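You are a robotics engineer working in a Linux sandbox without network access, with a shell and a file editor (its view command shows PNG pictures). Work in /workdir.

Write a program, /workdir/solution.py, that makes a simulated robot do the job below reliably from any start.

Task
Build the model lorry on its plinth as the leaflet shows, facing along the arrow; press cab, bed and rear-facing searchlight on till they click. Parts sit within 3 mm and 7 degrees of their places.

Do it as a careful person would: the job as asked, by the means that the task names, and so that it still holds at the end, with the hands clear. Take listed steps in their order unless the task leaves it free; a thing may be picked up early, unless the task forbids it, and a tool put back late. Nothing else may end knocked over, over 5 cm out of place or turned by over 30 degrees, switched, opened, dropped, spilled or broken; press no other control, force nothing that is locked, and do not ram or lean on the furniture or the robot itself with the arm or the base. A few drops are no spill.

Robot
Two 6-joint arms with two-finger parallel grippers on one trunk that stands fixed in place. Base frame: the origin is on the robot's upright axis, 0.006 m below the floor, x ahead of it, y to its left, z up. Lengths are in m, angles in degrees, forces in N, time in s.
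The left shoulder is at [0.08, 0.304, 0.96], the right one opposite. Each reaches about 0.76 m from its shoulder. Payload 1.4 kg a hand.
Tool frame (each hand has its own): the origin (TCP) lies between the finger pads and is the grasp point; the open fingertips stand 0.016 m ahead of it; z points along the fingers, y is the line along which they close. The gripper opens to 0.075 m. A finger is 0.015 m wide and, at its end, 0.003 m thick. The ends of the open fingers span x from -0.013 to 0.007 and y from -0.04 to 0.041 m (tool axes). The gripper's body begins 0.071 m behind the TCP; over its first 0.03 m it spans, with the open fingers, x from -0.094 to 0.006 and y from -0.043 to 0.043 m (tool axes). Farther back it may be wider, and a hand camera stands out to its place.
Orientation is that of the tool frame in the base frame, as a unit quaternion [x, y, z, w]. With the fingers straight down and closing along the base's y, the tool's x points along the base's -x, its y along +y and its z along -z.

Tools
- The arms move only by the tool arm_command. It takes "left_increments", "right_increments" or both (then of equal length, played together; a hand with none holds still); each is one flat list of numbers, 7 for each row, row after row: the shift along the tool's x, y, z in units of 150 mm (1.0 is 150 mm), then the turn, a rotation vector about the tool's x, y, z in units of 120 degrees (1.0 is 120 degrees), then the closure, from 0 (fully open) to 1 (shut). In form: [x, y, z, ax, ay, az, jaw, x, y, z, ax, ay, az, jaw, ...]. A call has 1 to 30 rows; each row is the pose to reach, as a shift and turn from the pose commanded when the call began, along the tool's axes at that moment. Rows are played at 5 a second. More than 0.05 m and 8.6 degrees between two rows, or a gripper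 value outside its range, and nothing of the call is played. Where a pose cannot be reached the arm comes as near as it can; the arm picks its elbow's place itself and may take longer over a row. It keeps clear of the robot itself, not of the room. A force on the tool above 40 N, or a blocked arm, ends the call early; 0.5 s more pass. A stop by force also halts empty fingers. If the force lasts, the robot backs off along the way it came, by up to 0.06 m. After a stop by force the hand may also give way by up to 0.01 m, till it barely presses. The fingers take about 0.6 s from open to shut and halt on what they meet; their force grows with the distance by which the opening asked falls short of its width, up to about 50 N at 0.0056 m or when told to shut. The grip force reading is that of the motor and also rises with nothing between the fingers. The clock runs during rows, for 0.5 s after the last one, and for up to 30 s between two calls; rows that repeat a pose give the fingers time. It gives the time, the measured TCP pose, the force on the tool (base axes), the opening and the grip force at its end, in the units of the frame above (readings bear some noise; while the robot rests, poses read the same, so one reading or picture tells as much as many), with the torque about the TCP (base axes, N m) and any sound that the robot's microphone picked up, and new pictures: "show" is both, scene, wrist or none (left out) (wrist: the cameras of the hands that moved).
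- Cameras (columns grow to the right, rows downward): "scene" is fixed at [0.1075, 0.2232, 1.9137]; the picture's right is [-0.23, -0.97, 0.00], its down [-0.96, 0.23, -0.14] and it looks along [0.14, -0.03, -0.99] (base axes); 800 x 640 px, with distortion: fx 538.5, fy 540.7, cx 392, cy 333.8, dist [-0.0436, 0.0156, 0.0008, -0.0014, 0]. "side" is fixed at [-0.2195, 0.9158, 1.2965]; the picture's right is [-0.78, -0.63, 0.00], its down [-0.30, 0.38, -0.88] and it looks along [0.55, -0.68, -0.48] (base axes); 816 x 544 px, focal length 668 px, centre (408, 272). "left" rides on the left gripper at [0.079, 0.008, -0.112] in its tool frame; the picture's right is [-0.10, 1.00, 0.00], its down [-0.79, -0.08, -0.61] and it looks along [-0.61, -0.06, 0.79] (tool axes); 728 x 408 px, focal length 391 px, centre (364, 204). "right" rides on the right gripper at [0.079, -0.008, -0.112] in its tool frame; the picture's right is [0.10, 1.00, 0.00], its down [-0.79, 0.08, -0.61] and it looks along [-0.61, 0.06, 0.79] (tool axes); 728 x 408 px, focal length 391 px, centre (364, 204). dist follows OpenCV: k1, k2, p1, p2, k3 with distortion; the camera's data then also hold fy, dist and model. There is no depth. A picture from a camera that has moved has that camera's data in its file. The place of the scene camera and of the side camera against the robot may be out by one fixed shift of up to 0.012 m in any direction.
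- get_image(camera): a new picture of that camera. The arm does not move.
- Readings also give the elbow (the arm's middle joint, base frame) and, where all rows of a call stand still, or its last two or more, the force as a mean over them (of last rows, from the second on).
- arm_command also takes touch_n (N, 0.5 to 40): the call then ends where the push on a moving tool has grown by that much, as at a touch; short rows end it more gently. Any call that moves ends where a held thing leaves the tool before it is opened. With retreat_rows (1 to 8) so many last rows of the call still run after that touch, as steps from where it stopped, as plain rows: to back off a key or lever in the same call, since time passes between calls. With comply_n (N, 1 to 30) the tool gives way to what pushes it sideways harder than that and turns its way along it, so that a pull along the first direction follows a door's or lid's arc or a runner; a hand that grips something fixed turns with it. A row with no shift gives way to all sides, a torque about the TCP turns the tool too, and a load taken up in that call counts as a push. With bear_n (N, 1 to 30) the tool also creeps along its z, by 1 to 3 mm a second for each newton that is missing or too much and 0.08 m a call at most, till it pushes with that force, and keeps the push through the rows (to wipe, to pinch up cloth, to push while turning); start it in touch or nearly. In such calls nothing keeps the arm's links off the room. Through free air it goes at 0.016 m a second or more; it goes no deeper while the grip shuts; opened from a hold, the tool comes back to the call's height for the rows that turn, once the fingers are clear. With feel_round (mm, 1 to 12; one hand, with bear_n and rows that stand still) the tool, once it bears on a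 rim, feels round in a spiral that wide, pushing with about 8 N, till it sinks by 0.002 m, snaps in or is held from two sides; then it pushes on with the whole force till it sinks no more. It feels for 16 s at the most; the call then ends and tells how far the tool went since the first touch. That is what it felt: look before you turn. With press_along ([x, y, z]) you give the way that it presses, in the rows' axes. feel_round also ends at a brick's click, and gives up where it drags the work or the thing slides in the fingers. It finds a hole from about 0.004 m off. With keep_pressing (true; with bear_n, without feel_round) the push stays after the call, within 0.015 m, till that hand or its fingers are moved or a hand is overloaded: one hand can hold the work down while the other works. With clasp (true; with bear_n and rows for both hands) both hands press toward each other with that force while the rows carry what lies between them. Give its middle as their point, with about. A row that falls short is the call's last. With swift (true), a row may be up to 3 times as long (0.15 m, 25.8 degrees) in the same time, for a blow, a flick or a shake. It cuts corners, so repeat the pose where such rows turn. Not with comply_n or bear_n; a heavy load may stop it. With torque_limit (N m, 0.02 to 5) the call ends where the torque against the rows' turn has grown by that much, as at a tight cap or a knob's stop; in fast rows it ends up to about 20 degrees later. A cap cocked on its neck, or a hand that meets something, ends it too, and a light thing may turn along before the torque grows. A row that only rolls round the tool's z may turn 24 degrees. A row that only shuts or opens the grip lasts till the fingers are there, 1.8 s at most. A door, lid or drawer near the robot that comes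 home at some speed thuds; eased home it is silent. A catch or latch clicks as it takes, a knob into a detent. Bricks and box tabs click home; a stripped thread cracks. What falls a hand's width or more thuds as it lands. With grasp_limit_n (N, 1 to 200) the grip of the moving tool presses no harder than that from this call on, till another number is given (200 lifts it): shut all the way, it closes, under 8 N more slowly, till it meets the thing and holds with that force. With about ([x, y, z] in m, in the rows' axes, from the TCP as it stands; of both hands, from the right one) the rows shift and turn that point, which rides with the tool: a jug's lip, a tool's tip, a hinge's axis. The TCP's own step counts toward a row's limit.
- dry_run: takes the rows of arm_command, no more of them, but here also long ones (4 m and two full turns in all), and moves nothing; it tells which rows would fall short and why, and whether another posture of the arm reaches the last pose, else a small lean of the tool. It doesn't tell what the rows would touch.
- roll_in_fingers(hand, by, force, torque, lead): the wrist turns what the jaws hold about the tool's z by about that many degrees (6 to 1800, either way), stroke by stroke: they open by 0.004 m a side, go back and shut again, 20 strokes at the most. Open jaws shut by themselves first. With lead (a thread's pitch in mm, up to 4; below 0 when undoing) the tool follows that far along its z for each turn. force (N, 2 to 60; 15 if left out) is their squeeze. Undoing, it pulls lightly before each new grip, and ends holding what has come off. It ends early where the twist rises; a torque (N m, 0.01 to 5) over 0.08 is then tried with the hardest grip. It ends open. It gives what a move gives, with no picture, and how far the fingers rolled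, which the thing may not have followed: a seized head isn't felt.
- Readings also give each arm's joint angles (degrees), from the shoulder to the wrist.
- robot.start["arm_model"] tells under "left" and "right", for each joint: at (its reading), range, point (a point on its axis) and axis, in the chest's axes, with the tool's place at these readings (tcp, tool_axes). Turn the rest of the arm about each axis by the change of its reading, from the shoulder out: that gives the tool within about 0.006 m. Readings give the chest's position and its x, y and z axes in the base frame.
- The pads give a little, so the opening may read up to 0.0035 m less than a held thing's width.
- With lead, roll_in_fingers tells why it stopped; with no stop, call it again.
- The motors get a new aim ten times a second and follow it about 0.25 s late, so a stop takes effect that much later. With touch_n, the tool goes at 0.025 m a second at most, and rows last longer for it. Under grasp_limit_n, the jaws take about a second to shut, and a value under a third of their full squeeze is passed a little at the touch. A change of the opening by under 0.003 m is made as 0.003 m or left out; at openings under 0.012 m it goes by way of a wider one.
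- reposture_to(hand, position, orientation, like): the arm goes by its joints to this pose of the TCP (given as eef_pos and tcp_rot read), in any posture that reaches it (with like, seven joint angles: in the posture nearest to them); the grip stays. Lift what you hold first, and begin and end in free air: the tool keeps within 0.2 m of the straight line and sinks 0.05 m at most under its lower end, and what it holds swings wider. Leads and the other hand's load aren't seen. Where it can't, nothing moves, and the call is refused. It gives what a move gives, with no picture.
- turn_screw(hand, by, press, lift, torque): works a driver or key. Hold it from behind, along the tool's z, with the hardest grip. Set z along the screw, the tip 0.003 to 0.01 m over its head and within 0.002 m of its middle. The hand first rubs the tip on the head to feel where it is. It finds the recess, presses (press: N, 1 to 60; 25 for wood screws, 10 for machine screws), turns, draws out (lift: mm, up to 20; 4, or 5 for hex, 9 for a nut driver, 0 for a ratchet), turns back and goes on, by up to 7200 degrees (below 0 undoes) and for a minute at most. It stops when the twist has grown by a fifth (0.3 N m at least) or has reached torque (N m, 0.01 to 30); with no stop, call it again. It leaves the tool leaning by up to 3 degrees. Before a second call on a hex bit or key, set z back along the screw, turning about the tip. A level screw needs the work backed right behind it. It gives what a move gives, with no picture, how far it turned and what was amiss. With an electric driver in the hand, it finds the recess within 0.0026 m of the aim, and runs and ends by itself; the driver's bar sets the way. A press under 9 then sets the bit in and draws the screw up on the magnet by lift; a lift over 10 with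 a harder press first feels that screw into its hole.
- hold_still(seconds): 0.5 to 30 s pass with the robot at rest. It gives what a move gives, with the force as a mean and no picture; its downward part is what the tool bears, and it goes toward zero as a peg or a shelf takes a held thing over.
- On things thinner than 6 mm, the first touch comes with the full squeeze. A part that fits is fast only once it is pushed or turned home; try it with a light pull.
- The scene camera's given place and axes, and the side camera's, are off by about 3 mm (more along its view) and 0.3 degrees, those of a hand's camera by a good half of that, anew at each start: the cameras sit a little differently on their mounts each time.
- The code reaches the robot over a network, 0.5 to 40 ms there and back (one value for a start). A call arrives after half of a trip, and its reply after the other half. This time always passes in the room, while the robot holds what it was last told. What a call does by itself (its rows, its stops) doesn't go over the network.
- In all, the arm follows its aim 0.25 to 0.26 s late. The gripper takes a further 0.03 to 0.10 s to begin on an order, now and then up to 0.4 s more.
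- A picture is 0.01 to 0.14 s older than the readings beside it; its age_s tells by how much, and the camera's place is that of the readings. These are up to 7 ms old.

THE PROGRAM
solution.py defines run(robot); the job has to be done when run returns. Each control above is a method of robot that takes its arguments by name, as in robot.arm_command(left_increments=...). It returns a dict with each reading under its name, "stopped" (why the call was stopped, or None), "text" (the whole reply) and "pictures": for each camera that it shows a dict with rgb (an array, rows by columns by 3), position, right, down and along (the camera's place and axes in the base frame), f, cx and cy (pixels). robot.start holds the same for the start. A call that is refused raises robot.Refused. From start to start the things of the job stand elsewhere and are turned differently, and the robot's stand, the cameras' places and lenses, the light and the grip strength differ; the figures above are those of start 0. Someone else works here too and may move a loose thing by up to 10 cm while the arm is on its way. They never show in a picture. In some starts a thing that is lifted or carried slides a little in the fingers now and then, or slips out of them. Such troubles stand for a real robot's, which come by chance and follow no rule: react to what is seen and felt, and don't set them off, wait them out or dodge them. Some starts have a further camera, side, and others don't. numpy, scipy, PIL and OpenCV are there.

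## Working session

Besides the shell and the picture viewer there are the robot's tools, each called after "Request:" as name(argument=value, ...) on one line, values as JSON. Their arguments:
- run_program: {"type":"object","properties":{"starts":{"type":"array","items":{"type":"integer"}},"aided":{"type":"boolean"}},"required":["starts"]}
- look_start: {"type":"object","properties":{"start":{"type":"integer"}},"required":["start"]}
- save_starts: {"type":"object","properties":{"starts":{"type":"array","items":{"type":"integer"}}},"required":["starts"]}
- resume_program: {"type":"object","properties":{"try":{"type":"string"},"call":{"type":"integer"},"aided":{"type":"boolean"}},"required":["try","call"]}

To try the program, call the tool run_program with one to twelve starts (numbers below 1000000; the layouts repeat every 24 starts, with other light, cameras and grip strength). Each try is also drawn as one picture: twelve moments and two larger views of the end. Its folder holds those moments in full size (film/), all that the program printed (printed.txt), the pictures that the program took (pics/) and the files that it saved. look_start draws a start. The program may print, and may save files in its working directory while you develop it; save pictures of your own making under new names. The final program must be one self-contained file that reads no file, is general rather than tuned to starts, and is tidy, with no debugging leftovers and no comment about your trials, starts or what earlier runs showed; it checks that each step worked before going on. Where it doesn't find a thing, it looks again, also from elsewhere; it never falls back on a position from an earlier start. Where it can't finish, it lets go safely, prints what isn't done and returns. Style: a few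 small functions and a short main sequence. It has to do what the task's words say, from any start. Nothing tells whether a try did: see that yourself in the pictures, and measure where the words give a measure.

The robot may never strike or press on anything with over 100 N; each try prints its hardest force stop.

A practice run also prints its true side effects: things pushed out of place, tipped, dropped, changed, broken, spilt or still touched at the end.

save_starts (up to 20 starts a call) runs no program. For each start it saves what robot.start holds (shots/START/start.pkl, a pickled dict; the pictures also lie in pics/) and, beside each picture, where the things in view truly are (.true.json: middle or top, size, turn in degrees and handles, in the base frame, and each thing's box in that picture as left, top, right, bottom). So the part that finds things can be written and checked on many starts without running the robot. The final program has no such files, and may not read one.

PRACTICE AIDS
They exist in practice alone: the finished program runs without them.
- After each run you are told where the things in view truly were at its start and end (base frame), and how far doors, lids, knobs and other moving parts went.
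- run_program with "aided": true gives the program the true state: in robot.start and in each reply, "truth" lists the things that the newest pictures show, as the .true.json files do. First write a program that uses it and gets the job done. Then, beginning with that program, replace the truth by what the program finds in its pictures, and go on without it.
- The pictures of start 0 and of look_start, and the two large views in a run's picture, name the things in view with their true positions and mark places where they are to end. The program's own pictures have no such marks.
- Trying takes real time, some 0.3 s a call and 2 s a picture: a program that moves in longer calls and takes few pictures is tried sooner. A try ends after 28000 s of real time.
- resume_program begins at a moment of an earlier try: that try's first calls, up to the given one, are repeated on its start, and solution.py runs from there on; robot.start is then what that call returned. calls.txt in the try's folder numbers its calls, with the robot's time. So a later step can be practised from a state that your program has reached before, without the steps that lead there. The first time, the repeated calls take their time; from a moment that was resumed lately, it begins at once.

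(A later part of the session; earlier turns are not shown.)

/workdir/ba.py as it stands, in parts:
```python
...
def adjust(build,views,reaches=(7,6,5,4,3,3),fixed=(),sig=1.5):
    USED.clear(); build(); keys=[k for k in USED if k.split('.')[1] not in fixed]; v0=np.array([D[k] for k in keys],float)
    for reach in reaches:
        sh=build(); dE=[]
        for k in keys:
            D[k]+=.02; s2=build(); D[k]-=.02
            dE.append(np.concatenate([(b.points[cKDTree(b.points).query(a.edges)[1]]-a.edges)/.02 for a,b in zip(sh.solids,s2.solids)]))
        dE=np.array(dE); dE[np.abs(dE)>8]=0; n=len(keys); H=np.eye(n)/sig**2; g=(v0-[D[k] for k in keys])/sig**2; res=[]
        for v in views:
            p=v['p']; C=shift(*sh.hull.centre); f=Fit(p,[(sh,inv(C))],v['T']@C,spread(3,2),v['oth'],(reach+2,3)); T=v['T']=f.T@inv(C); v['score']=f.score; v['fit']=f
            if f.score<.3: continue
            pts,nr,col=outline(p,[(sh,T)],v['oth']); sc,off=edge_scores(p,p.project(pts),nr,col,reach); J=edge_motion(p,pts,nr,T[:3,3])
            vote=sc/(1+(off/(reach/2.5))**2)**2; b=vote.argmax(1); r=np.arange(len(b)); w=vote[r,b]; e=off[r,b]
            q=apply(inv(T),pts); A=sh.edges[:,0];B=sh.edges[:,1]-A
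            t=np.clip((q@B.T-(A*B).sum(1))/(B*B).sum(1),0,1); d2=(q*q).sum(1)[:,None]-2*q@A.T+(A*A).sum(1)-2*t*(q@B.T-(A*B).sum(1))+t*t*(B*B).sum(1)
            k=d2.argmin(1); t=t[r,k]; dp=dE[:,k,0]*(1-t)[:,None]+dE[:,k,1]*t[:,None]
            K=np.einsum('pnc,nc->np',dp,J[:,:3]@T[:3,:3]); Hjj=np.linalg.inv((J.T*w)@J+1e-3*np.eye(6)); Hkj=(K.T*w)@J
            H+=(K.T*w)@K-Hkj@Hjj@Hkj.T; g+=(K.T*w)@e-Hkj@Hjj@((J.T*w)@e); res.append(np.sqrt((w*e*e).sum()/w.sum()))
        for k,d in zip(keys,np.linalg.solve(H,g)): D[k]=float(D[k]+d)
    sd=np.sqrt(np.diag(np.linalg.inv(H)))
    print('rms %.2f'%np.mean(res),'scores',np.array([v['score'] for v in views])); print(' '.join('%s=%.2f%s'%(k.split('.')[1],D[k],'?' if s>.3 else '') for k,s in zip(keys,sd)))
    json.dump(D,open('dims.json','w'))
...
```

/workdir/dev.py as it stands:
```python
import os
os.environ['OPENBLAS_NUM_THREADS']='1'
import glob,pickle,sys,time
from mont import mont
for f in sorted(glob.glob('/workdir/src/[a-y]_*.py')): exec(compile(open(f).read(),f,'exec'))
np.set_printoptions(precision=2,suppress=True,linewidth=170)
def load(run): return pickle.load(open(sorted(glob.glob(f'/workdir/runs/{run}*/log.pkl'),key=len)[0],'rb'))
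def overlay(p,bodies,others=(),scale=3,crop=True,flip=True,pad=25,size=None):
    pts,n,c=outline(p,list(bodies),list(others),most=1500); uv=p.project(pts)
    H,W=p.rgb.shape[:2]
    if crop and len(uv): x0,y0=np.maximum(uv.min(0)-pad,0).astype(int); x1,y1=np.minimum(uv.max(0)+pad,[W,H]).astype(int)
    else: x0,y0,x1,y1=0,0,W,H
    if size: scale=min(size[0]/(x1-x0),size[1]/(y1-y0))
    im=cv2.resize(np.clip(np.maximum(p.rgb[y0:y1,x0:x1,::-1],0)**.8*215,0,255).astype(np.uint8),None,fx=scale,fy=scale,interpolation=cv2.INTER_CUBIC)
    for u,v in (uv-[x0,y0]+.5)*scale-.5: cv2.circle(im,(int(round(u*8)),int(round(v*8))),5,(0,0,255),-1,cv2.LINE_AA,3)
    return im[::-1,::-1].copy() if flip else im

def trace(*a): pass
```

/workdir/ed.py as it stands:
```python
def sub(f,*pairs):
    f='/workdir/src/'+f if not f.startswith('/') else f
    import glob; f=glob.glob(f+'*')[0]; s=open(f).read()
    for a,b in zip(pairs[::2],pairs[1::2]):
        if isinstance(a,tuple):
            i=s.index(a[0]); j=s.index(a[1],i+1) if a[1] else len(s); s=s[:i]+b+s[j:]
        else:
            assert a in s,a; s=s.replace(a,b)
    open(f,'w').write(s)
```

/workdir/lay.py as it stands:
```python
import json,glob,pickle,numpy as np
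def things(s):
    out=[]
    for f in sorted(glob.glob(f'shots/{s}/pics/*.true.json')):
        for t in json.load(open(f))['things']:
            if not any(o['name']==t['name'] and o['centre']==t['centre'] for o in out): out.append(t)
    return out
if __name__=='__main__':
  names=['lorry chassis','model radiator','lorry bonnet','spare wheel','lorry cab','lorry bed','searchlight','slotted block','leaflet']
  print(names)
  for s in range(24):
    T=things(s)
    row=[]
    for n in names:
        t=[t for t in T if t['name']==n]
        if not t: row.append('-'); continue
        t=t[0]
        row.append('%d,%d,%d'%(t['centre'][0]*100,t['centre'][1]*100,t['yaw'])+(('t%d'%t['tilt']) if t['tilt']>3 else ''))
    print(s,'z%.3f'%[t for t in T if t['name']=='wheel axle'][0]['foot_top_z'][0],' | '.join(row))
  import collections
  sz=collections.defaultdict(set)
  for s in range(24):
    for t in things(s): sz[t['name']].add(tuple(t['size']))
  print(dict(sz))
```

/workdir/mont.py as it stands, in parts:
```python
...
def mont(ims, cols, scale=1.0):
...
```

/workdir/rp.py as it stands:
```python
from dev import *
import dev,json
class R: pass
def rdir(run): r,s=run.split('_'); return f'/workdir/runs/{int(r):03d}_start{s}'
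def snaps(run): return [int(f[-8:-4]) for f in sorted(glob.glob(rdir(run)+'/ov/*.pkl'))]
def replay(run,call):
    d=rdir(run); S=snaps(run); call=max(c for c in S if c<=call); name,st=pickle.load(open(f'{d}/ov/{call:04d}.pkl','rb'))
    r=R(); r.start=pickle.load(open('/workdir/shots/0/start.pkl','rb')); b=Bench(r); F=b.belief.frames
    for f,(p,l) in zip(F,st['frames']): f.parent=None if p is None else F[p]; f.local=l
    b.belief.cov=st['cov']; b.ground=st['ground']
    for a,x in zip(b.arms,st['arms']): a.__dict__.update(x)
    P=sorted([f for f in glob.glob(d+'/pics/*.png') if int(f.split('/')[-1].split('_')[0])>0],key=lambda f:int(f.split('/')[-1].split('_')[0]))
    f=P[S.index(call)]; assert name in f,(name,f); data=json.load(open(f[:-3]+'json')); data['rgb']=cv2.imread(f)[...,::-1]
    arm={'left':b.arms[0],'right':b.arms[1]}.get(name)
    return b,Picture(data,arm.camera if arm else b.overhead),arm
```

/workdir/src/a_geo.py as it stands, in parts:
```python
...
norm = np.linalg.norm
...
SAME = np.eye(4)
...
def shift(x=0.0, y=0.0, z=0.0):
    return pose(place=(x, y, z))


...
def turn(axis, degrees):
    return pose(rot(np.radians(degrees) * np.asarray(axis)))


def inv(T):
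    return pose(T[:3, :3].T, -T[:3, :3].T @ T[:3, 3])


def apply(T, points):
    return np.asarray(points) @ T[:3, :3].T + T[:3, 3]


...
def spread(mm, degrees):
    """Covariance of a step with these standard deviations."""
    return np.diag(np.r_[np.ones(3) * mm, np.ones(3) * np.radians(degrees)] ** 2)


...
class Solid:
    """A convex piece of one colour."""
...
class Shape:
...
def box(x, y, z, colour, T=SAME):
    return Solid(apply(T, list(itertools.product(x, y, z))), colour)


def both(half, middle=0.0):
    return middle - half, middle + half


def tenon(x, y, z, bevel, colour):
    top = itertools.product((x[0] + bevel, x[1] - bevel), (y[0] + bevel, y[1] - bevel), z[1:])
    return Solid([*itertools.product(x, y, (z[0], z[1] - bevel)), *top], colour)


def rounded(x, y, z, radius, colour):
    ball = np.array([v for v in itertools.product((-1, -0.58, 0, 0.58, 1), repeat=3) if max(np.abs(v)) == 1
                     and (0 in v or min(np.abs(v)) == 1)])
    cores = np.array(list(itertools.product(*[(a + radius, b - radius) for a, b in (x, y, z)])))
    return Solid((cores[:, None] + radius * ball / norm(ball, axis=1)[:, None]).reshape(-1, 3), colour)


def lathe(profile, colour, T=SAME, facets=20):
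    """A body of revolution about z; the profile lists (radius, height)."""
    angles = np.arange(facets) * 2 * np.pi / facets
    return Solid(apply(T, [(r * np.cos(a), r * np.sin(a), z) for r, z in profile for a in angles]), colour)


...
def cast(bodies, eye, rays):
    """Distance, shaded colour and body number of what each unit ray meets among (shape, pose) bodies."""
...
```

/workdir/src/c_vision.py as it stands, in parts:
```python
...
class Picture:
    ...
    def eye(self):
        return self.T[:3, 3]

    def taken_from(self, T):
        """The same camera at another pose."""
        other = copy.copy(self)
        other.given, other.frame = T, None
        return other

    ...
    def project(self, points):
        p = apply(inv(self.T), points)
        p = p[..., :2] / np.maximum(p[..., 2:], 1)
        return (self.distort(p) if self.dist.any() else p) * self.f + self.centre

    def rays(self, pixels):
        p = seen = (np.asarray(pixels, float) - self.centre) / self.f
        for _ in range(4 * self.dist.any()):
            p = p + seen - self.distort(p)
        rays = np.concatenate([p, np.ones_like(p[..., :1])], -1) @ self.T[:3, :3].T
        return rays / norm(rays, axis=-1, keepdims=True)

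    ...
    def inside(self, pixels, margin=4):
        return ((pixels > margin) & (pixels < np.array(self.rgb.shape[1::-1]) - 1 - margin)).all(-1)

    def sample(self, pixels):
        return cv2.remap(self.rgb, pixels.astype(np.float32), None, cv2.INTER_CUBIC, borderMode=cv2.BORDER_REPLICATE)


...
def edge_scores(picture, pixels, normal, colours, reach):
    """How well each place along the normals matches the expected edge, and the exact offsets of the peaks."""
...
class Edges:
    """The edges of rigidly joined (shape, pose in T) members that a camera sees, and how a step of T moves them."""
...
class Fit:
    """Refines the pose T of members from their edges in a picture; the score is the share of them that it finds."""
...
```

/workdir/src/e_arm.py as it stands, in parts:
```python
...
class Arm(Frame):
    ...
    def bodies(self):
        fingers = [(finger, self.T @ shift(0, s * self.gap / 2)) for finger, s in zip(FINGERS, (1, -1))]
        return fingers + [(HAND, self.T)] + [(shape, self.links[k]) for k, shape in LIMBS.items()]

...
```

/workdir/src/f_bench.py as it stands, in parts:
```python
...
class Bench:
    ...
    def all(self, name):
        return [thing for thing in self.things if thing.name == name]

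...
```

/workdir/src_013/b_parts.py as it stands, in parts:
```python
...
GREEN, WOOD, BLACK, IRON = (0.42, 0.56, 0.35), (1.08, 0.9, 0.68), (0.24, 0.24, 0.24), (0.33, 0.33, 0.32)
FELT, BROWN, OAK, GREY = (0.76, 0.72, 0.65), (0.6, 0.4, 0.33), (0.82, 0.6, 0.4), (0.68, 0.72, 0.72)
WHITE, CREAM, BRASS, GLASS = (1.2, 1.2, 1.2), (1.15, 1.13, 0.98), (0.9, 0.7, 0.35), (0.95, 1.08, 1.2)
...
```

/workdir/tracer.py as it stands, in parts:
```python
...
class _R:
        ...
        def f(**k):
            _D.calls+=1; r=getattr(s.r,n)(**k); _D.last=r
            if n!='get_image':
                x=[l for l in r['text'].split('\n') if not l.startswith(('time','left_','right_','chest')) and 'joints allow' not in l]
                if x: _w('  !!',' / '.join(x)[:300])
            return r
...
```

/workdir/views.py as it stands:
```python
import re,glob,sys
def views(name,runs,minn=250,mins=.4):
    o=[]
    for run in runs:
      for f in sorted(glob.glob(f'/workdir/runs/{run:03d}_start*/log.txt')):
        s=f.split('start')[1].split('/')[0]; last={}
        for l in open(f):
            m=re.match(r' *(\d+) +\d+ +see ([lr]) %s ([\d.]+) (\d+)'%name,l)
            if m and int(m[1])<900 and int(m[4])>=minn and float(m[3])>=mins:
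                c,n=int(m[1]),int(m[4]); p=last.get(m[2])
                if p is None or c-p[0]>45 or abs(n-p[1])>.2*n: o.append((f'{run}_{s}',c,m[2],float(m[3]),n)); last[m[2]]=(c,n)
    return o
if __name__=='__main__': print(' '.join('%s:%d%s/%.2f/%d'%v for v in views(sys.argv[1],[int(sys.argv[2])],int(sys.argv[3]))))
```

View /workdir/v/a.png

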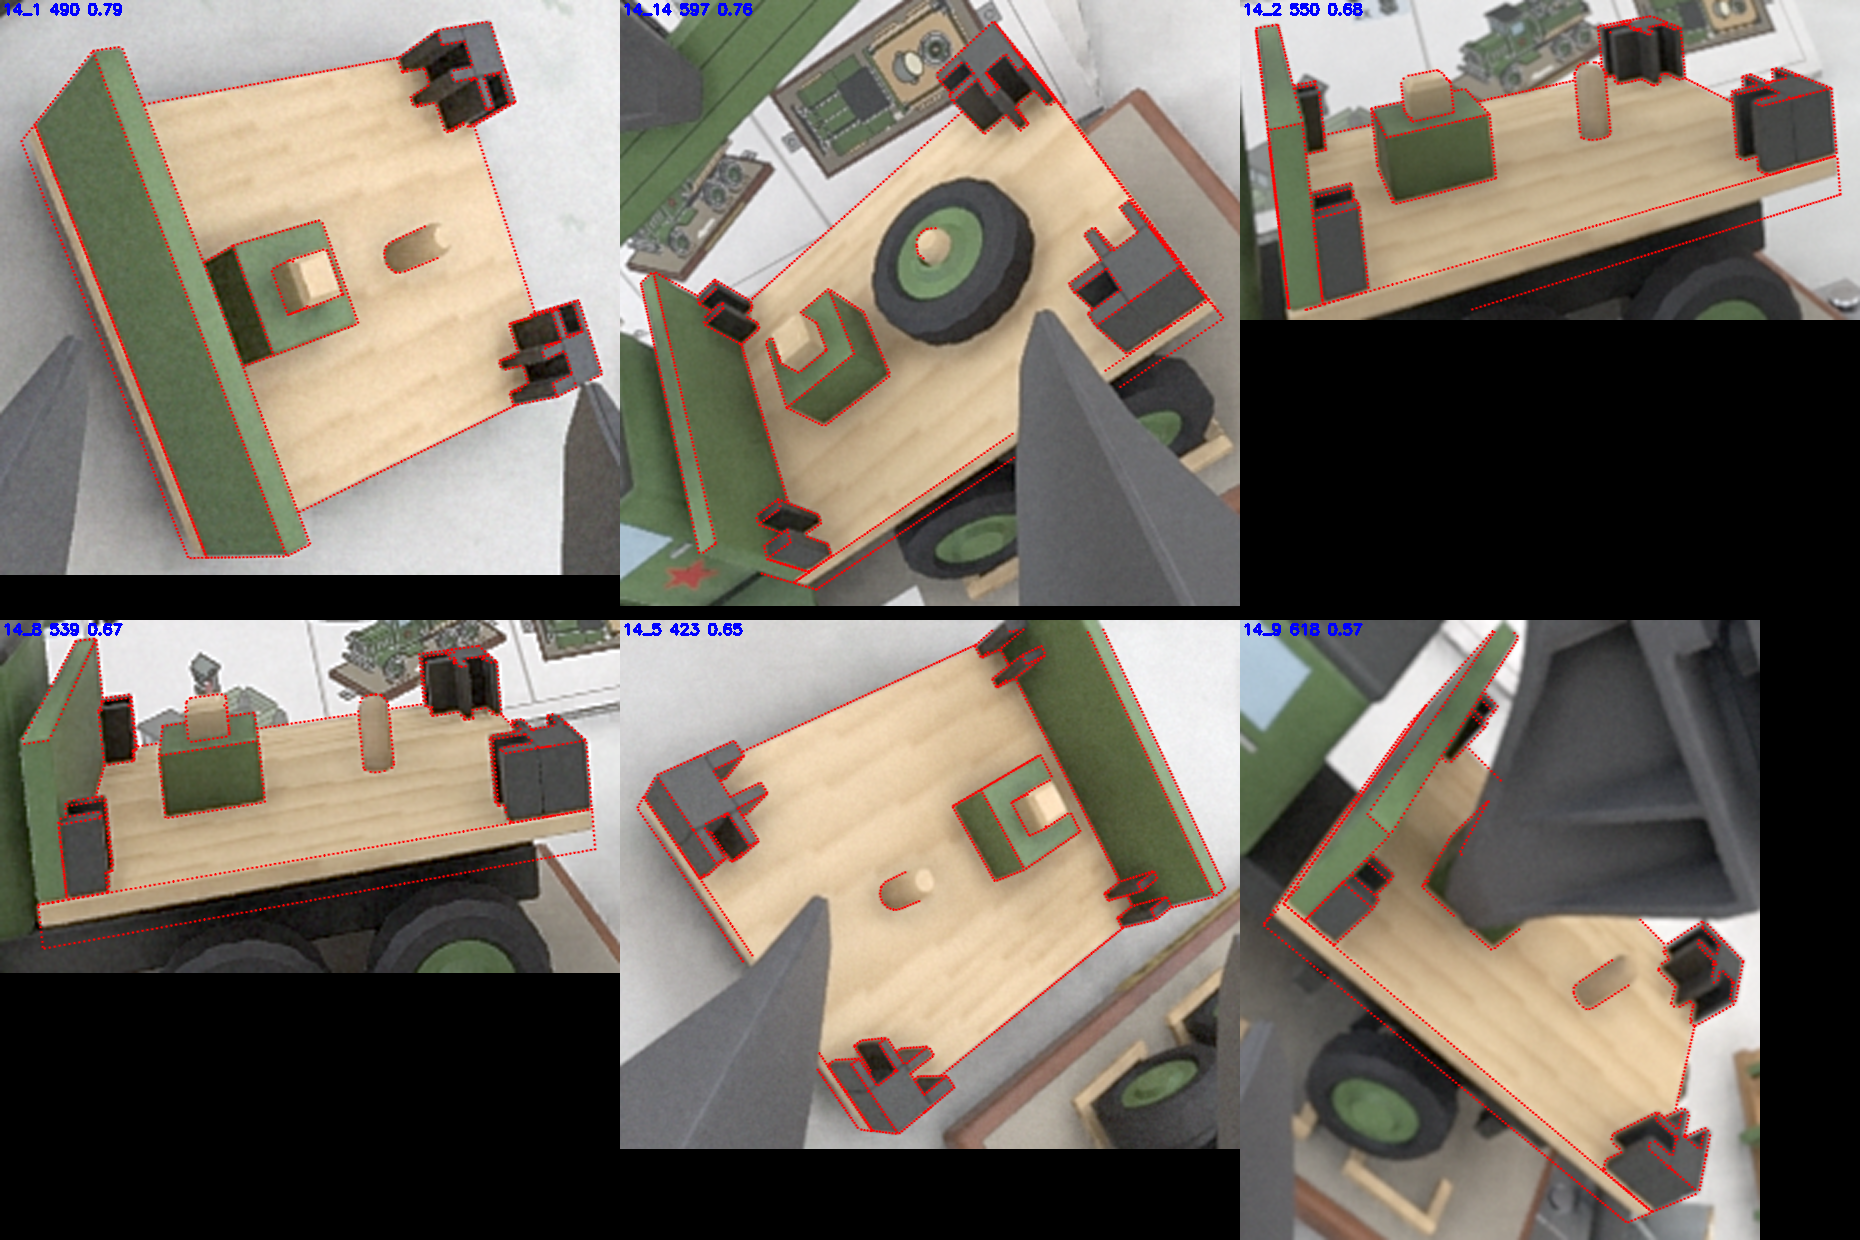

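```bash
cd /workdir && python3 -c "
from lay import things
for t in things(0): print(t['name'],t.get('size'))
"
cat > ba2.py <<'E'
from rp import *
from views import views
from scipy.spatial import cKDTree
import json,os,random
D=json.load(open('dims2.json')) if os.path.exists('dims2.json') else {}
USED=[]
class P:
    def __init__(s,n): s.n=n
    def __call__(s,k,v=None):
        k=s.n+'.'+k
        if k not in D: D[k]=v
        if k not in USED: USED.append(k)
        return D[k]
def gather(name,n=40,minn=250,runs=(14,),mins=.45):
    V=views(name,runs,minn,mins); random.Random(0).shuffle(V); out=[]
    for run,c,side,sc,cnt in V[:n]:
        b,p,a=replay(run,c); T=b.all(name); t=[t for t in T if t.parent in b.arms] or T; t=min(t,key=lambda t:norm(t.centre-p.eye-170*p.T[:3,2]))
        out.append(dict(p=p.taken_from(p.T),T=t.T,oth=b.bodies([t]),tag=f'{run}:{c}'))
    return out
def adjust(build,views,reaches=(5,4,3,3,3),fixed=(),sig=1.0,mins=.5):
    USED.clear(); build(); keys=[k for k in USED if k.split('.')[1] not in fixed]; v0=np.array([D[k] for k in keys],float)
    for it,reach in enumerate(reaches):
        sh=build(); dE=[]
        for k in keys:
            D[k]+=.02; s2=build(); D[k]-=.02
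            dE.append(np.concatenate([(b.points[cKDTree(b.points).query(a.edges)[1]]-a.edges)/.02 for a,b in zip(sh.solids,s2.solids)]))
        dE=np.array(dE); dE[np.abs(dE)>8]=0; n=len(keys); H=np.eye(n)/sig**2*10; g=(v0-[D[k] for k in keys])/sig**2*10; res=[]
        for v in views:
            p=v['p']; f=Fit(p,[(sh,SAME)],v['T'],spread(3,3) if it==0 else spread(1,1),v['oth']); T=v['T']=f.T; v['score']=f.score
            if f.score<mins: continue
            E=Edges(p,[(sh,SAME)],T,v['oth']); sc,off=edge_scores(p,E.pixels,E.normal,E.colours,reach); J=E.motion
            vote=sc/(1+(off/(reach/2.5))**2)**2; b=vote.argmax(1); r=np.arange(len(b)); w=vote[r,b]; e=off[r,b]
            q=apply(inv(T),E.points); A=sh.edges[:,0];B=sh.edges[:,1]-A
            t=np.clip((q@B.T-(A*B).sum(1))/(B*B).sum(1),0,1); d2=(q*q).sum(1)[:,None]-2*q@A.T+(A*A).sum(1)-2*t*(q@B.T-(A*B).sum(1))+t*t*(B*B).sum(1)
            k=d2.argmin(1); t=t[r,k]; dp=dE[:,k,0]*(1-t)[:,None]+dE[:,k,1]*t[:,None]
            K=np.einsum('pnc,nc->np',dp,J[:,:3]@T[:3,:3]); Hjj=np.linalg.inv((J.T*w)@J+1e-3*np.eye(6)); Hkj=(K.T*w)@J
            H+=(K.T*w)@K-Hkj@Hjj@Hkj.T; g+=(K.T*w)@e-Hkj@Hjj@((J.T*w)@e); res.append(np.sqrt((w*e*e).sum()/w.sum()))
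        for k,d in zip(keys,1.4*np.linalg.solve(H,g)): D[k]=float(D[k]+d)
        print('rms %.3f score %.3f'%(np.mean(res),np.mean([v['score'] for v in views])),end='; ')
    sd=np.sqrt(np.diag(np.linalg.inv(H)))
    print('\n'+' '.join('%s=%.2f%s'%(k.split('.')[1],D[k],'?' if s>.15 else '') for k,s in zip(keys,sd)),flush=True)
    E=json.load(open('dims2.json')) if os.path.exists('dims2.json') else {}; E.update({k:D[k] for k in USED}); json.dump(E,open('dims2.json','w'))
def colours(build,views):
    sh=build(); acc={}
    for v in views:
        if v['score']<.55: continue
        p=v['p']; uv=p.project(apply(v['T'],sh.hull.points)); px=np.random.uniform(uv.min(0),uv.max(0),(3000,2)); px=px[p.inside(px)]
        d,c,w=cast([(Shape([s]),v['T']) for s in sh.solids]+v['oth'],p.eye,p.rays(px)); seen=p.sample(px[None])[0]
        for k,s in enumerate(sh.solids):
            m=w==k
            if m.any(): acc.setdefault(tuple(s.colour),[]).append(np.c_[seen[m]/(c[m]/s.colour),(c[m,0]/s.colour[0]-.68)/.32])
    for k,a in acc.items():
        a=np.concatenate(a); print(np.array(k),len(a),[np.median(a[m,:3],0) for m in (a[:,3]>.7,np.abs(a[:,3])<.3) if m.any()])
def sheet(build,views,size=440,cols=4):
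    sh=build(); ims=[]
    for v in views:
        p=v['p']; im=overlay(p,[(sh,v['T'])],v['oth'],size=(size,size),pad=12,flip=p.T[2,1]>0 or p.T[2,2]<-.9); cv2.putText(im,'%s %.2f'%(v['tag'],v['score']),(2,14),0,.5,(255,0,0),2); ims.append(im)
    return mont(ims,cols)
E
cat > pm2.py <<'E'
from ba2 import *
def light():
    V=P('light'); b=V('b',12);bh=V('bh',12.2);yw=V('yw',21);yi=V('yi',18);t=V('t',4.6)
    T=shift(V('dx',0),0,V('dz',38.5))@turn(Y,-V('ang',51)); r=V('dr',16); d1=V('d1',13)
    S=[rounded(both(V('bx',12)),both(b),(0,bh),V('r',1.7),GREY),box(both(t),both(yw),(V('y0',12.4),V('y1',16)),GREY),
       lathe([(V('dr0',16),V('d0',-13)),(r,d1)],GREY,T),lathe([(V('R0',16.8),d1-V('rim0',.5)),(V('R',17),d1+V('rim',.5))],BRASS,T),lathe([(V('lr',14.8),d1),(V('lr'),d1+V('rim')+.3)],CREAM,T),
       box(both(V('s',5.2)),both(V('s')),(-.1,0),IRON)]
    for s in (1,-1):
        S+=[box(both(t),(s*yi,s*yw),(V('y1'),V('y2',43)),GREY),lathe([(V('pr',2.7),yw),(1.5,yw+1)],BRASS,shift(0,0,V('pz',38.5))@turn(X,90*s),12)]
    return Shape(S)
def bed_():
    V=P('bed'); f=V('f',16.7);w=V('w',47.2);x0=-59.5;x1=59.5;hb=V('hb',53.85); px=V('px',23.5);ph=V('ph',32.1); k=V('k',32.4)
    S=[box((x0,x1),both(w),(V('f0',11.7),f),WOOD),box((hb,V('hb1',59.5)),both(V('hw',47.2)),(f,V('top',50)),GREEN),box((V('u0',-53),V('u1',53)),both(V('uw',24)),(0,V('f0')),BLACK),
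       box(both(V('pw',11.9),px),both(V('pw')),(f,ph),GREEN),tenon(both(V('tw',5),V('tx',23.5)),both(V('tw')),(ph,V('th',40.6)),V('tb',1.2),WOOD),
       lathe([(V('gr',4),f),(V('gr'),V('gh',35)-2),(V('gr')-1.2,V('gh'))],WOOD,shift(V('gx',-18.7)),12)]
    for s in (1,-1):
        for a,b in ((V('y0',34.4),V('y1',37.05)),(V('y2',43.4),V('y3',47))):
            S+=[box((V('fx',45.8),hb),(s*a,s*b),(f,V('k2',32.4)),BLACK),box((V('x3',-48.5),V('rx',-40.6)),(s*a,s*b),(f,k),BLACK)]
        S+=[box((V('x0',-59.5),V('x3')),(s*V('y4',34.4),s*V('y3')),(f,V('k3',32.4)),BLACK)]
        S+=[box(x,(s*V('y5',26.4),s*V('y4')),(f,k),BLACK) for x in ((V('x0'),V('x1',-57.2)),(V('x2',-51),V('x4',-48.5)))]
    return Shape(S)
if __name__=='__main__':
    name,build,fixed,minn={'light':('searchlight',light,('yw',),230),'bed':('bed',bed_,('top',),450)}[sys.argv[1]]
    V=gather(name,45,minn); adjust(build,V,fixed=fixed); adjust(build,V,(3,3,3),fixed=fixed); colours(build,V); cv2.imwrite(f'v/{sys.argv[1]}.png',sheet(build,V[:8]))
E
(timeout 560 python3 pm2.py light > o1 2>&1 & timeout 560 python3 pm2.py bed > o2 2>&1; wait); cat o1 o2
```

```text
wheel axle [0.042, 0.098, 0.042]
wheel axle [0.042, 0.098, 0.042]
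wheel axle [0.042, 0.098, 0.042]
lorry chassis [0.236, 0.1, 0.035]
model radiator [0.017, 0.062, 0.04]
lorry bonnet [0.047, 0.04, 0.036]
spare wheel [0.042, 0.042, 0.014]
side board [0.1, 0.005, 0.028]
side board [0.1, 0.005, 0.028]
tail board [0.067, 0.005, 0.028]
lorry cab [0.051, 0.059, 0.066]
lorry bed [0.119, 0.094, 0.05]
searchlight [0.038, 0.042, 0.059]
slotted block [0.06, 0.1, 0.017]
leaflet [0.42, 0.193, 0.265]
rms 0.563 score 0.541; rms 0.490 score 0.560; rms 0.401 score 0.569; rms 0.455 score 0.585; rms 0.447 score 0.605; 
b=11.99 bh=12.24? yi=18.03 t=4.73 dx=-0.63? dz=38.81 ang=50.97? dr=17.32 d1=12.72? bx=12.09 r=1.75? y0=12.41 y1=15.72 dr0=16.17 d0=-12.03? R0=16.88? rim0=0.33? R=17.32 rim=-0.03 lr=14.99 s=5.09? y2=43.03 pr=2.52? pz=38.42?
rms 0.490 score 0.430; rms 0.471 score 0.598; rms 0.468 score 0.439; 
b=12.06 bh=12.42? yi=18.08 t=4.88 dx=-0.72? dz=39.27? ang=51.22? dr=17.24 d1=12.46? bx=12.03? r=1.69? y0=12.35 y1=15.26 dr0=16.57 d0=-11.42? R0=16.98? rim0=-0.07? R=17.09 rim=0.01 lr=15.09 s=5.00? y2=43.12? pr=2.58? pz=38.42?
[0.68 0.72 0.72] 11481 [array([0.68, 0.72, 0.74]), array([0.47, 0.51, 0.52])]
[0.9  0.7  0.35] 100 [array([0.77, 0.66, 0.42]), array([0.65, 0.59, 0.44])]
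[1.15 1.13 0.98] 240 [array([1.16, 1.15, 1.05]), array([0.81, 0.68, 0.39])]
[0.33 0.33 0.32] 37 [array([0.42, 0.45, 0.45])]
rms 0.441 score 0.733; rms 0.388 score 0.743; rms 0.344 score 0.743; rms 0.343 score 0.741; rms 0.343 score 0.742; 
f=16.17 w=47.18 hb=54.05 px=23.65 ph=32.05 k=32.22 f0=11.55 hb1=59.67 hw=46.90 u0=-52.71? u1=52.83? uw=23.49? pw=11.83 tw=4.99 tx=23.68 th=40.49? tb=1.34? gr=4.00 gh=34.59 gx=-18.57 y0=34.45 y1=37.12 y2=43.38 y3=47.02 fx=46.02 k2=32.12 x3=-48.41 rx=-40.49 x0=-59.52 y4=34.27 k3=32.23 x1=-57.15 x2=-50.85 x4=-48.44 y5=26.50
rms 0.343 score 0.729; rms 0.344 score 0.742; rms 0.343 score 0.742; 
f=16.12 w=47.20 hb=54.11 px=23.70 ph=32.02 k=32.16 f0=11.50 hb1=59.73 hw=46.92 u0=-52.39? u1=52.76? uw=23.28? pw=11.84 tw=5.00 tx=23.73 th=40.47? tb=1.37? gr=4.01 gh=34.50 gx=-18.54 y0=34.47 y1=37.14 y2=43.40 y3=47.04 fx=46.08 k2=32.08 x3=-48.40 rx=-40.47 x0=-59.52 y4=34.29 k3=32.17 x1=-57.14 x2=-50.86 x4=-48.43 y5=26.52
[1.08 0.9  0.68] 33728 [array([0.86, 0.73, 0.54]), array([1.08, 0.91, 0.68])]
[0.42 0.56 0.35] 15365 [array([0.36, 0.44, 0.3 ]), array([0.36, 0.43, 0.26])]
[0.24 0.24 0.24] 8998 [array([0.29, 0.29, 0.29]), array([0.27, 0.27, 0.25])]
```

View /workdir/v/light.png

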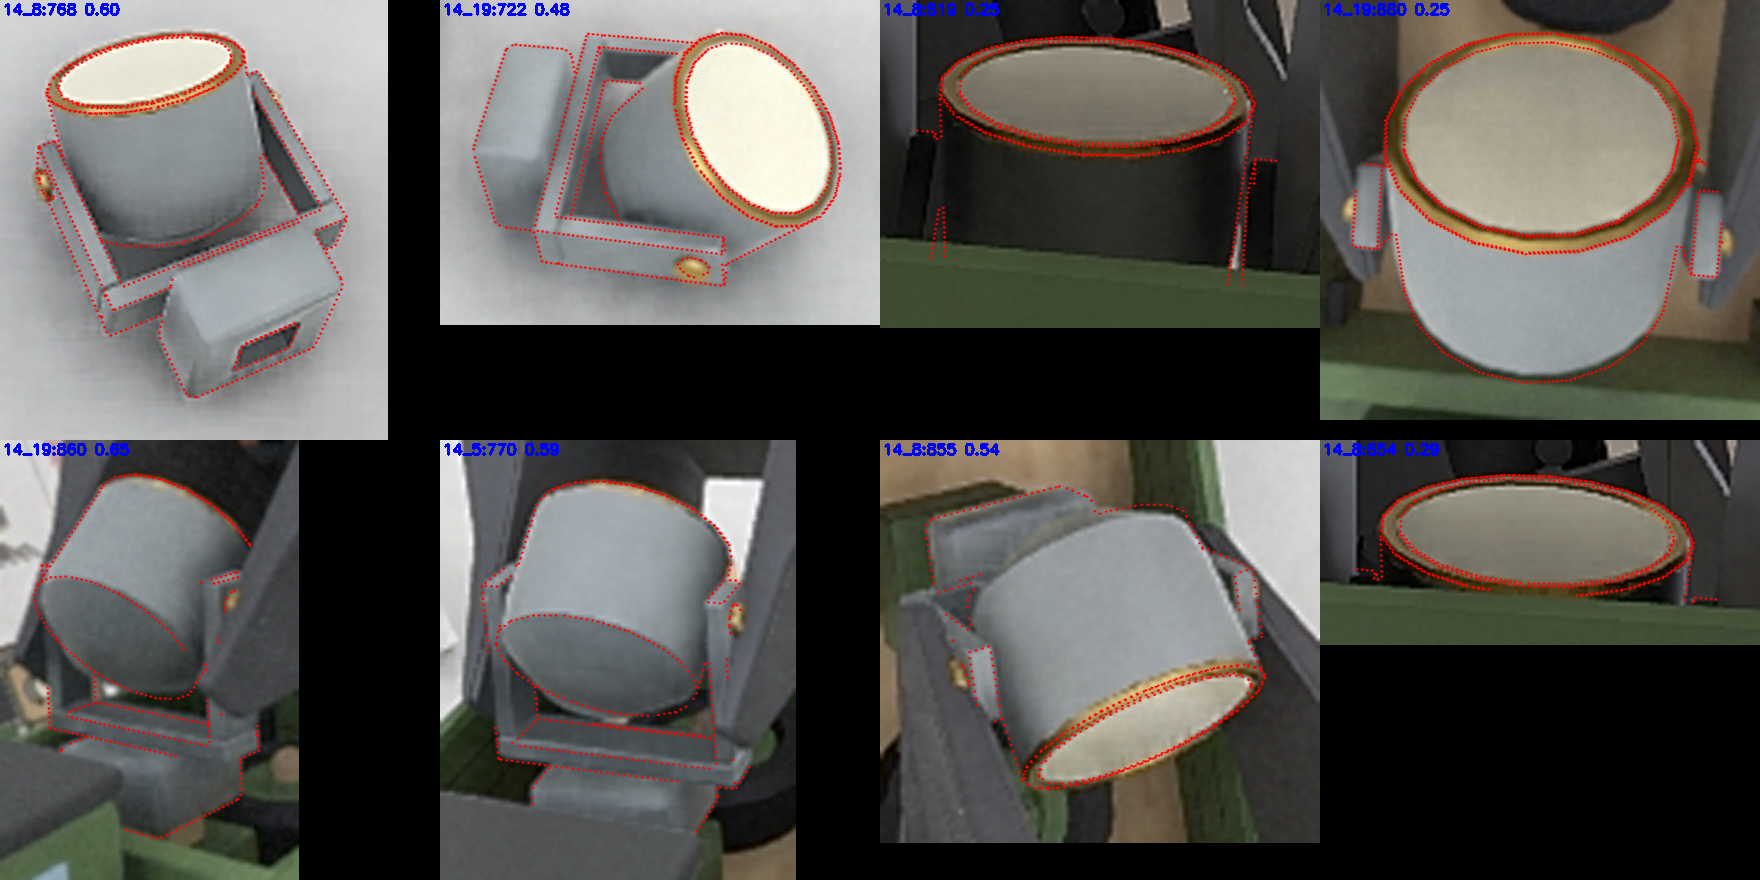

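```bash
cd /workdir && python3 - <<'E'
from ed import sub
sub('/workdir/pm2.py',("def light():","def bed_"),'''def light():
    V=P('light2'); b=V('b',12);bh=V('bh',12.2);yw=V('yw',21);yi=V('yi',18);t=V('t',4.9)
    T=shift(0,0,V('dz',39))@turn(Y,-V('ang',55)); r=V('dr',16); d1=V('d1',12)
    S=[rounded(both(b),both(b),(0,bh),V('r',1.7),GREY),box(both(t),both(yw),(V('y0',12.2),V('y1',15.2)),GREY),
       lathe([(r,-V('d0',12)),(r,d1)],GREY,T,24),lathe([(V('R',17.1),d1-.5),(V('R'),d1+.5)],BRASS,T,24),lathe([(V('lr',14.8),d1),(V('lr'),d1+.55)],CREAM,T,24),
       box(both(V('s',5.2)),both(V('s')),(-.1,0),IRON)]
    for s in (1,-1):
        S+=[box(both(t),(s*yi,s*yw),(V('y1'),V('y2',43)),GREY),lathe([(V('pr',2.7),yw),(1.5,yw+1)],BRASS,shift(0,0,V('dz'))@turn(X,90*s),12)]
    return Shape(S)
def chassis_():
    V=P('chassis'); t=V('t',13.5); w=V('w',25); h=V('h',8); b=V('b',1.5)
    S=[rounded((V('x0',-111.6),V('x1',119)),both(w),(-t,0),V('r',1.5),IRON),rounded((V('bx',119),V('x2',124.3)),both(V('bw',40)),(V('bz0',-12),V('bz1',-5.5)),V('br',1),IRON)]
    for n,x,l,ww in (('bed',-58,30.1,8),('cab',V('cabx',28.35),8,14),('bon',V('bonx',76),12,7),('rad',V('radx',107.6),2.5,11.5)):
        S+=[tenon(both(V(n+'l',l),x),both(V(n+'w',ww)),(0,h),b,WOOD)]
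    arc=[(V('f%dx'%i,x),V('f%dz'%i,z)) for i,(x,z) in enumerate([(12.2, -8), (48.5, -8), (61.3, 3.8), (78.6, 9), (97, 4.7), (106.6, -6.3)])]
    for s in (1,-1):
        for i,(p,q) in enumerate(zip(arc,arc[1:])):
            S+=[Solid([(x,s*y,z-d) for x,z in (p,q) for y in (w if i==0 else V('fy0',25),V('fy1',50)) for d in (0,V('ft',2))],GREEN)]
        for x in (78,-38,-86):
            S+=[box((x+V('kx',0)+k*V('k0',6.4),x+V('kx')+k*V('k1',13.6)),(s*V('ky0',14.7),s*V('ky1',25)),(-V('kz',25),-t),BLACK) for k in (1,-1)]
    return Shape(S)
''',"'bed':('bed'","'chassis':('chassis',chassis_,('fy1',),450),'bed':('bed'")
E
(timeout 560 python3 pm2.py light > o1 2>&1 & timeout 560 python3 pm2.py chassis > o2 2>&1; wait); cat o1 o2
```

```text
rms 0.699 score 0.516; rms 0.560 score 0.550; rms 0.464 score 0.564; rms 0.448 score 0.568; rms 0.447 score 0.572; 
b=12.11 bh=12.34? yi=18.07 t=4.71 dz=39.07 ang=53.72? dr=16.41 d1=12.73 r=1.72? y0=12.30 y1=15.48 d0=10.06 R=17.11 lr=15.14 s=5.05? y2=43.38 pr=2.51?
rms 0.444 score 0.576; rms 0.437 score 0.577; rms 0.432 score 0.583; 
b=12.12 bh=12.39? yi=18.08 t=4.71 dz=38.90 ang=52.70? dr=16.52 d1=13.01 r=1.84? y0=12.46 y1=15.63 d0=9.39 R=17.13 lr=15.14 s=4.94? y2=43.44 pr=2.40?
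[0.68 0.72 0.72] 20393 [array([0.7 , 0.73, 0.75]), array([0.58, 0.61, 0.6 ])]
[0.9  0.7  0.35] 3284 [array([0.75, 0.63, 0.38]), array([0.64, 0.58, 0.39])]
[1.15 1.13 0.98] 9232 [array([1.04, 1.04, 0.94]), array([1.14, 1.04, 0.79])]
[0.33 0.33 0.32] 53 [array([0.63, 0.65, 0.65]), array([0.44, 0.47, 0.47])]
rms 0.400 score 0.755; rms 0.308 score 0.775; rms 0.261 score 0.773; rms 0.259 score 0.774; rms 0.259 score 0.772; 
t=13.63 w=25.08 h=8.14 b=1.44 x0=-111.90 x1=118.41 r=1.65 bx=118.40 x2=124.26 bw=39.94 bz0=-11.81 bz1=-5.06 br=1.07? cabx=28.28 bonx=75.87 radx=107.37 bedl=30.18 bedw=8.08 cabl=8.05 cabw=14.07 bonl=12.09 bonw=7.07 radl=2.57 radw=11.07 f0x=12.29 f0z=-8.13 f1x=48.36 f1z=-8.02 f2x=61.34 f2z=3.89 f3x=78.45 f3z=8.97 f4x=96.68 f4z=4.76 f5x=106.33 f5z=-6.07 ft=1.74 fy0=25.10 kx=0.06 k0=6.83 k1=13.20 ky0=14.89? ky1=25.35 kz=25.01
rms 0.258 score 0.765; rms 0.258 score 0.773; rms 0.258 score 0.773; 
t=13.62 w=25.08 h=8.15 b=1.45 x0=-111.88 x1=118.22 r=1.67 bx=118.22 x2=124.13 bw=39.96 bz0=-11.82 bz1=-5.02 br=1.16? cabx=28.20 bonx=75.75 radx=107.22 bedl=30.15 bedw=8.08 cabl=8.05 cabw=14.06 bonl=12.09 bonw=7.07 radl=2.57 radw=11.07 f0x=12.22 f0z=-8.13 f1x=48.28 f1z=-8.00 f2x=61.28 f2z=3.92 f3x=78.30 f3z=8.97 f4x=96.50 f4z=4.78 f5x=106.19 f5z=-6.07 ft=1.72 fy0=25.10 kx=0.03 k0=6.90 k1=13.13 ky0=15.17? ky1=25.33 kz=25.02
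[0.33 0.33 0.32] 24070 [array([0.28, 0.28, 0.28]), array([0.22, 0.23, 0.22])]
[1.08 0.9  0.68] 6828 [array([0.9 , 0.76, 0.58]), array([0.79, 0.66, 0.49])]
[0.42 0.56 0.35] 11176 [array([0.38, 0.48, 0.32]), array([0.46, 0.58, 0.4 ])]
[0.24 0.24 0.24] 987 [array([0.1, 0.1, 0.1]), array([0.22, 0.22, 0.22])]
```

```bash
cd /workdir && cat > crop.py <<'E'
from rp import *
# crop.py name x y z halfsize cols size run:calls   raw zoom about a point of a thing
ims=[]; name=sys.argv[1]; pt=[float(v) for v in sys.argv[2:5]]; h=float(sys.argv[5]); S=int(sys.argv[7])
for a in sys.argv[8:]:
  run,cs=a.split(':')
  for c in cs.split(','):
    b,p,a=replay(run,int(c)); T=b.all(name); t=([t for t in T if t.parent in b.arms] or T)[0]; q=apply(t.T,pt); uv=p.project(q); r=h*p.f[0]/apply(inv(p.T),q)[2]
    up=p.project(q+Z)-uv; up/=norm(up); M=np.array([[-up[1],-up[0]],[up[0],-up[1]]])*2*r/S
    im=cv2.warpAffine(np.clip(np.maximum(p.rgb[...,::-1],0)**.6*235,0,255).astype(np.uint8),np.c_[M,uv-M@[S/2,S*.35]],(S,int(S*.7)),flags=cv2.INTER_CUBIC|cv2.WARP_INVERSE_MAP)
    cv2.putText(im,'%s %s'%(run,c),(2,14),0,.5,(255,0,0),2); ims.append(im)
cv2.imwrite('v/a.png',mont(ims,int(sys.argv[6])))
E
for s in 0 1 2 5 8 14 19; do grep -B8 "LOWERED chassis" runs/014_start$s/log.txt | grep -m1 hover | cut -c1-20 | tr '\n' ' '; done; python3 crop.py chassis 0 0 -10 130 2 900 14_9:273 14_0:197 14_2:191 14_5:235
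```

```text
 205  359 hover [-0.  209  353 hover [-0.  199  349 hover [-0.  247  384 hover [ 0.  246  385 hover [-0.  225  370 hover [-0.  260  419 hover [-0. 
```

View /workdir/v/a.png

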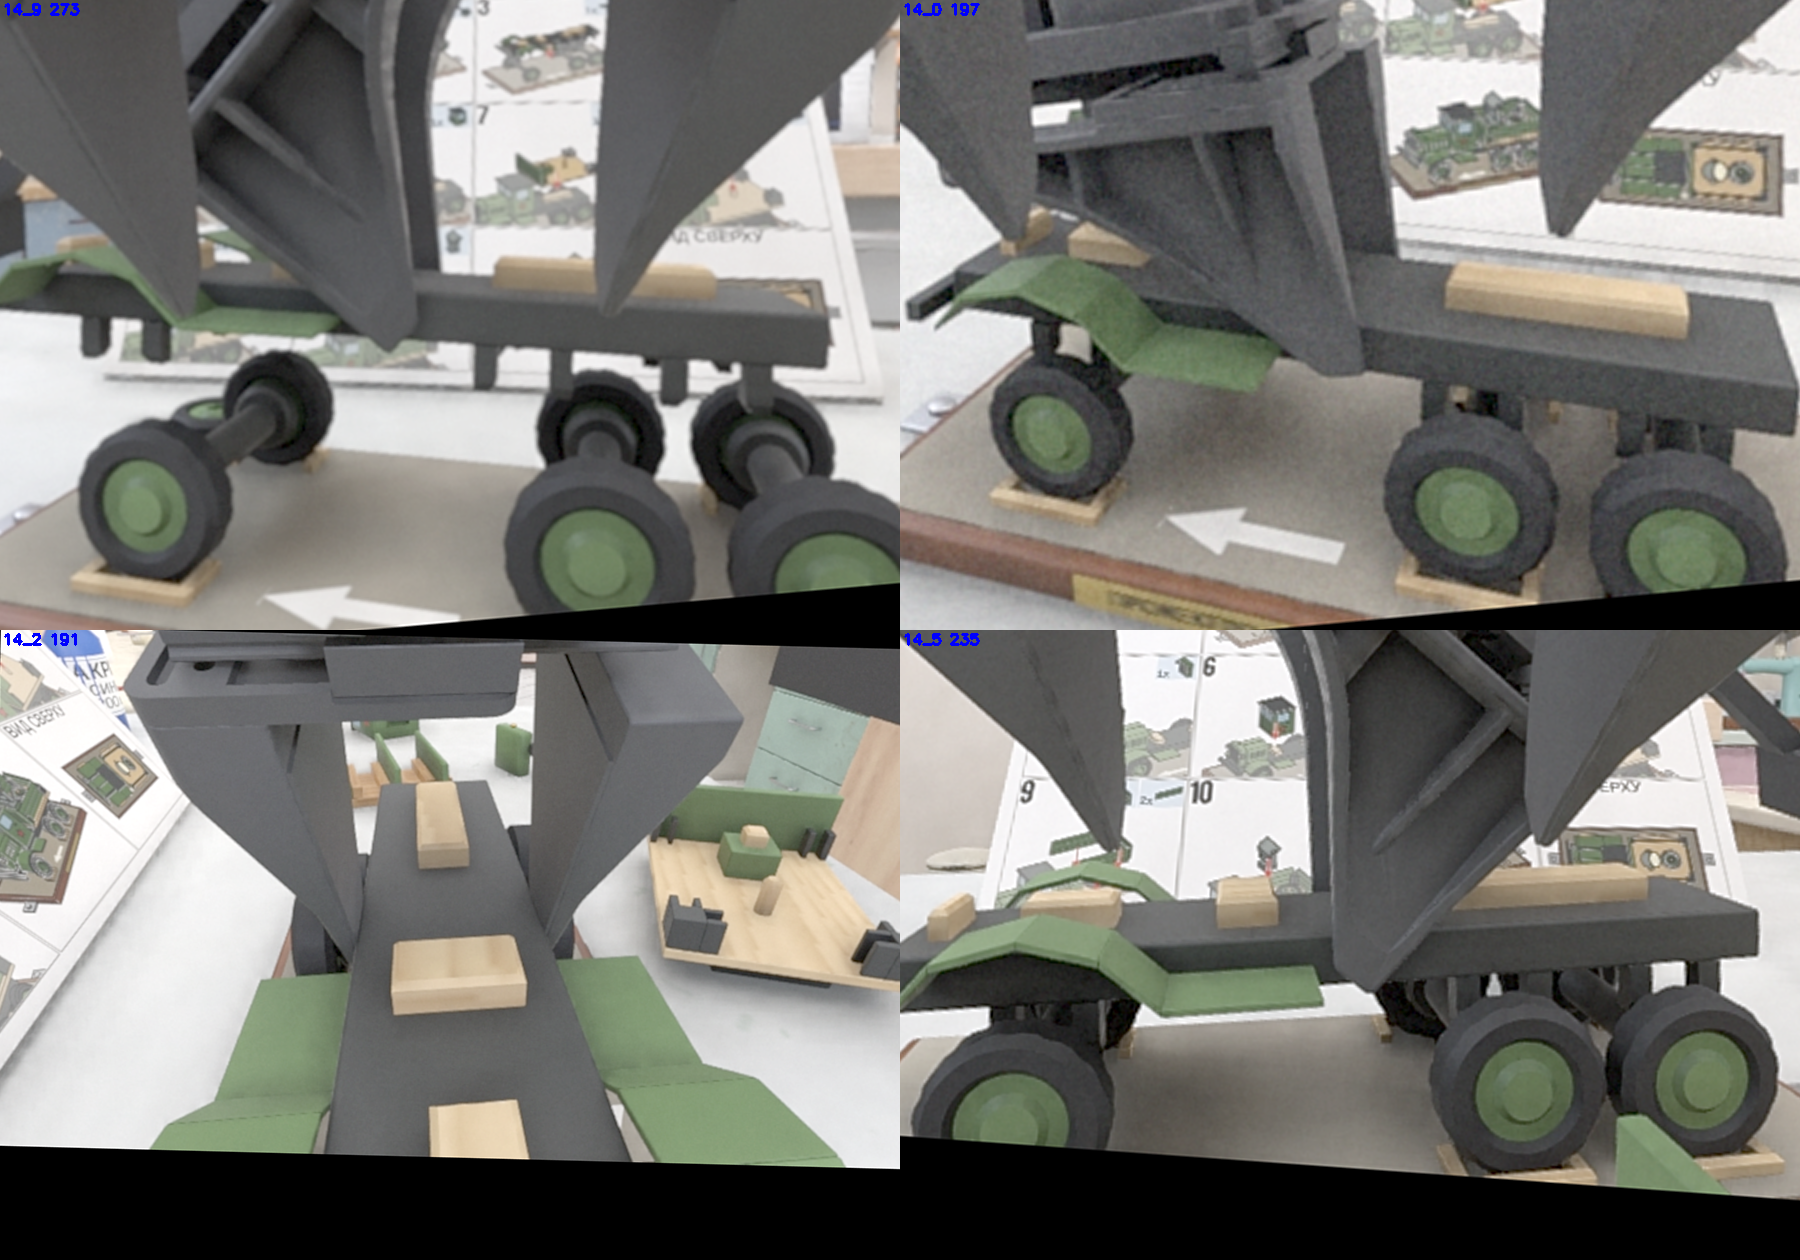

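```bash
cd /workdir && python3 crop.py bed -48 38 30 22 4 440 14_2:550,435 14_8:539,464 14_1:490 14_14:597,534 14_9:618 && cp v/a.png v/b.png && python3 views.py "side board" 14 380 | cut -c1-900
```

```text
14_0:510r/0.64/415 14_0:542l/0.97/418 14_1:626r/0.56/443 14_19:549r/0.64/404 14_19:610r/0.62/402 14_2:604r/0.51/419 14_5:553r/0.55/394 14_5:631r/0.61/401 14_8:645r/0.64/392
```

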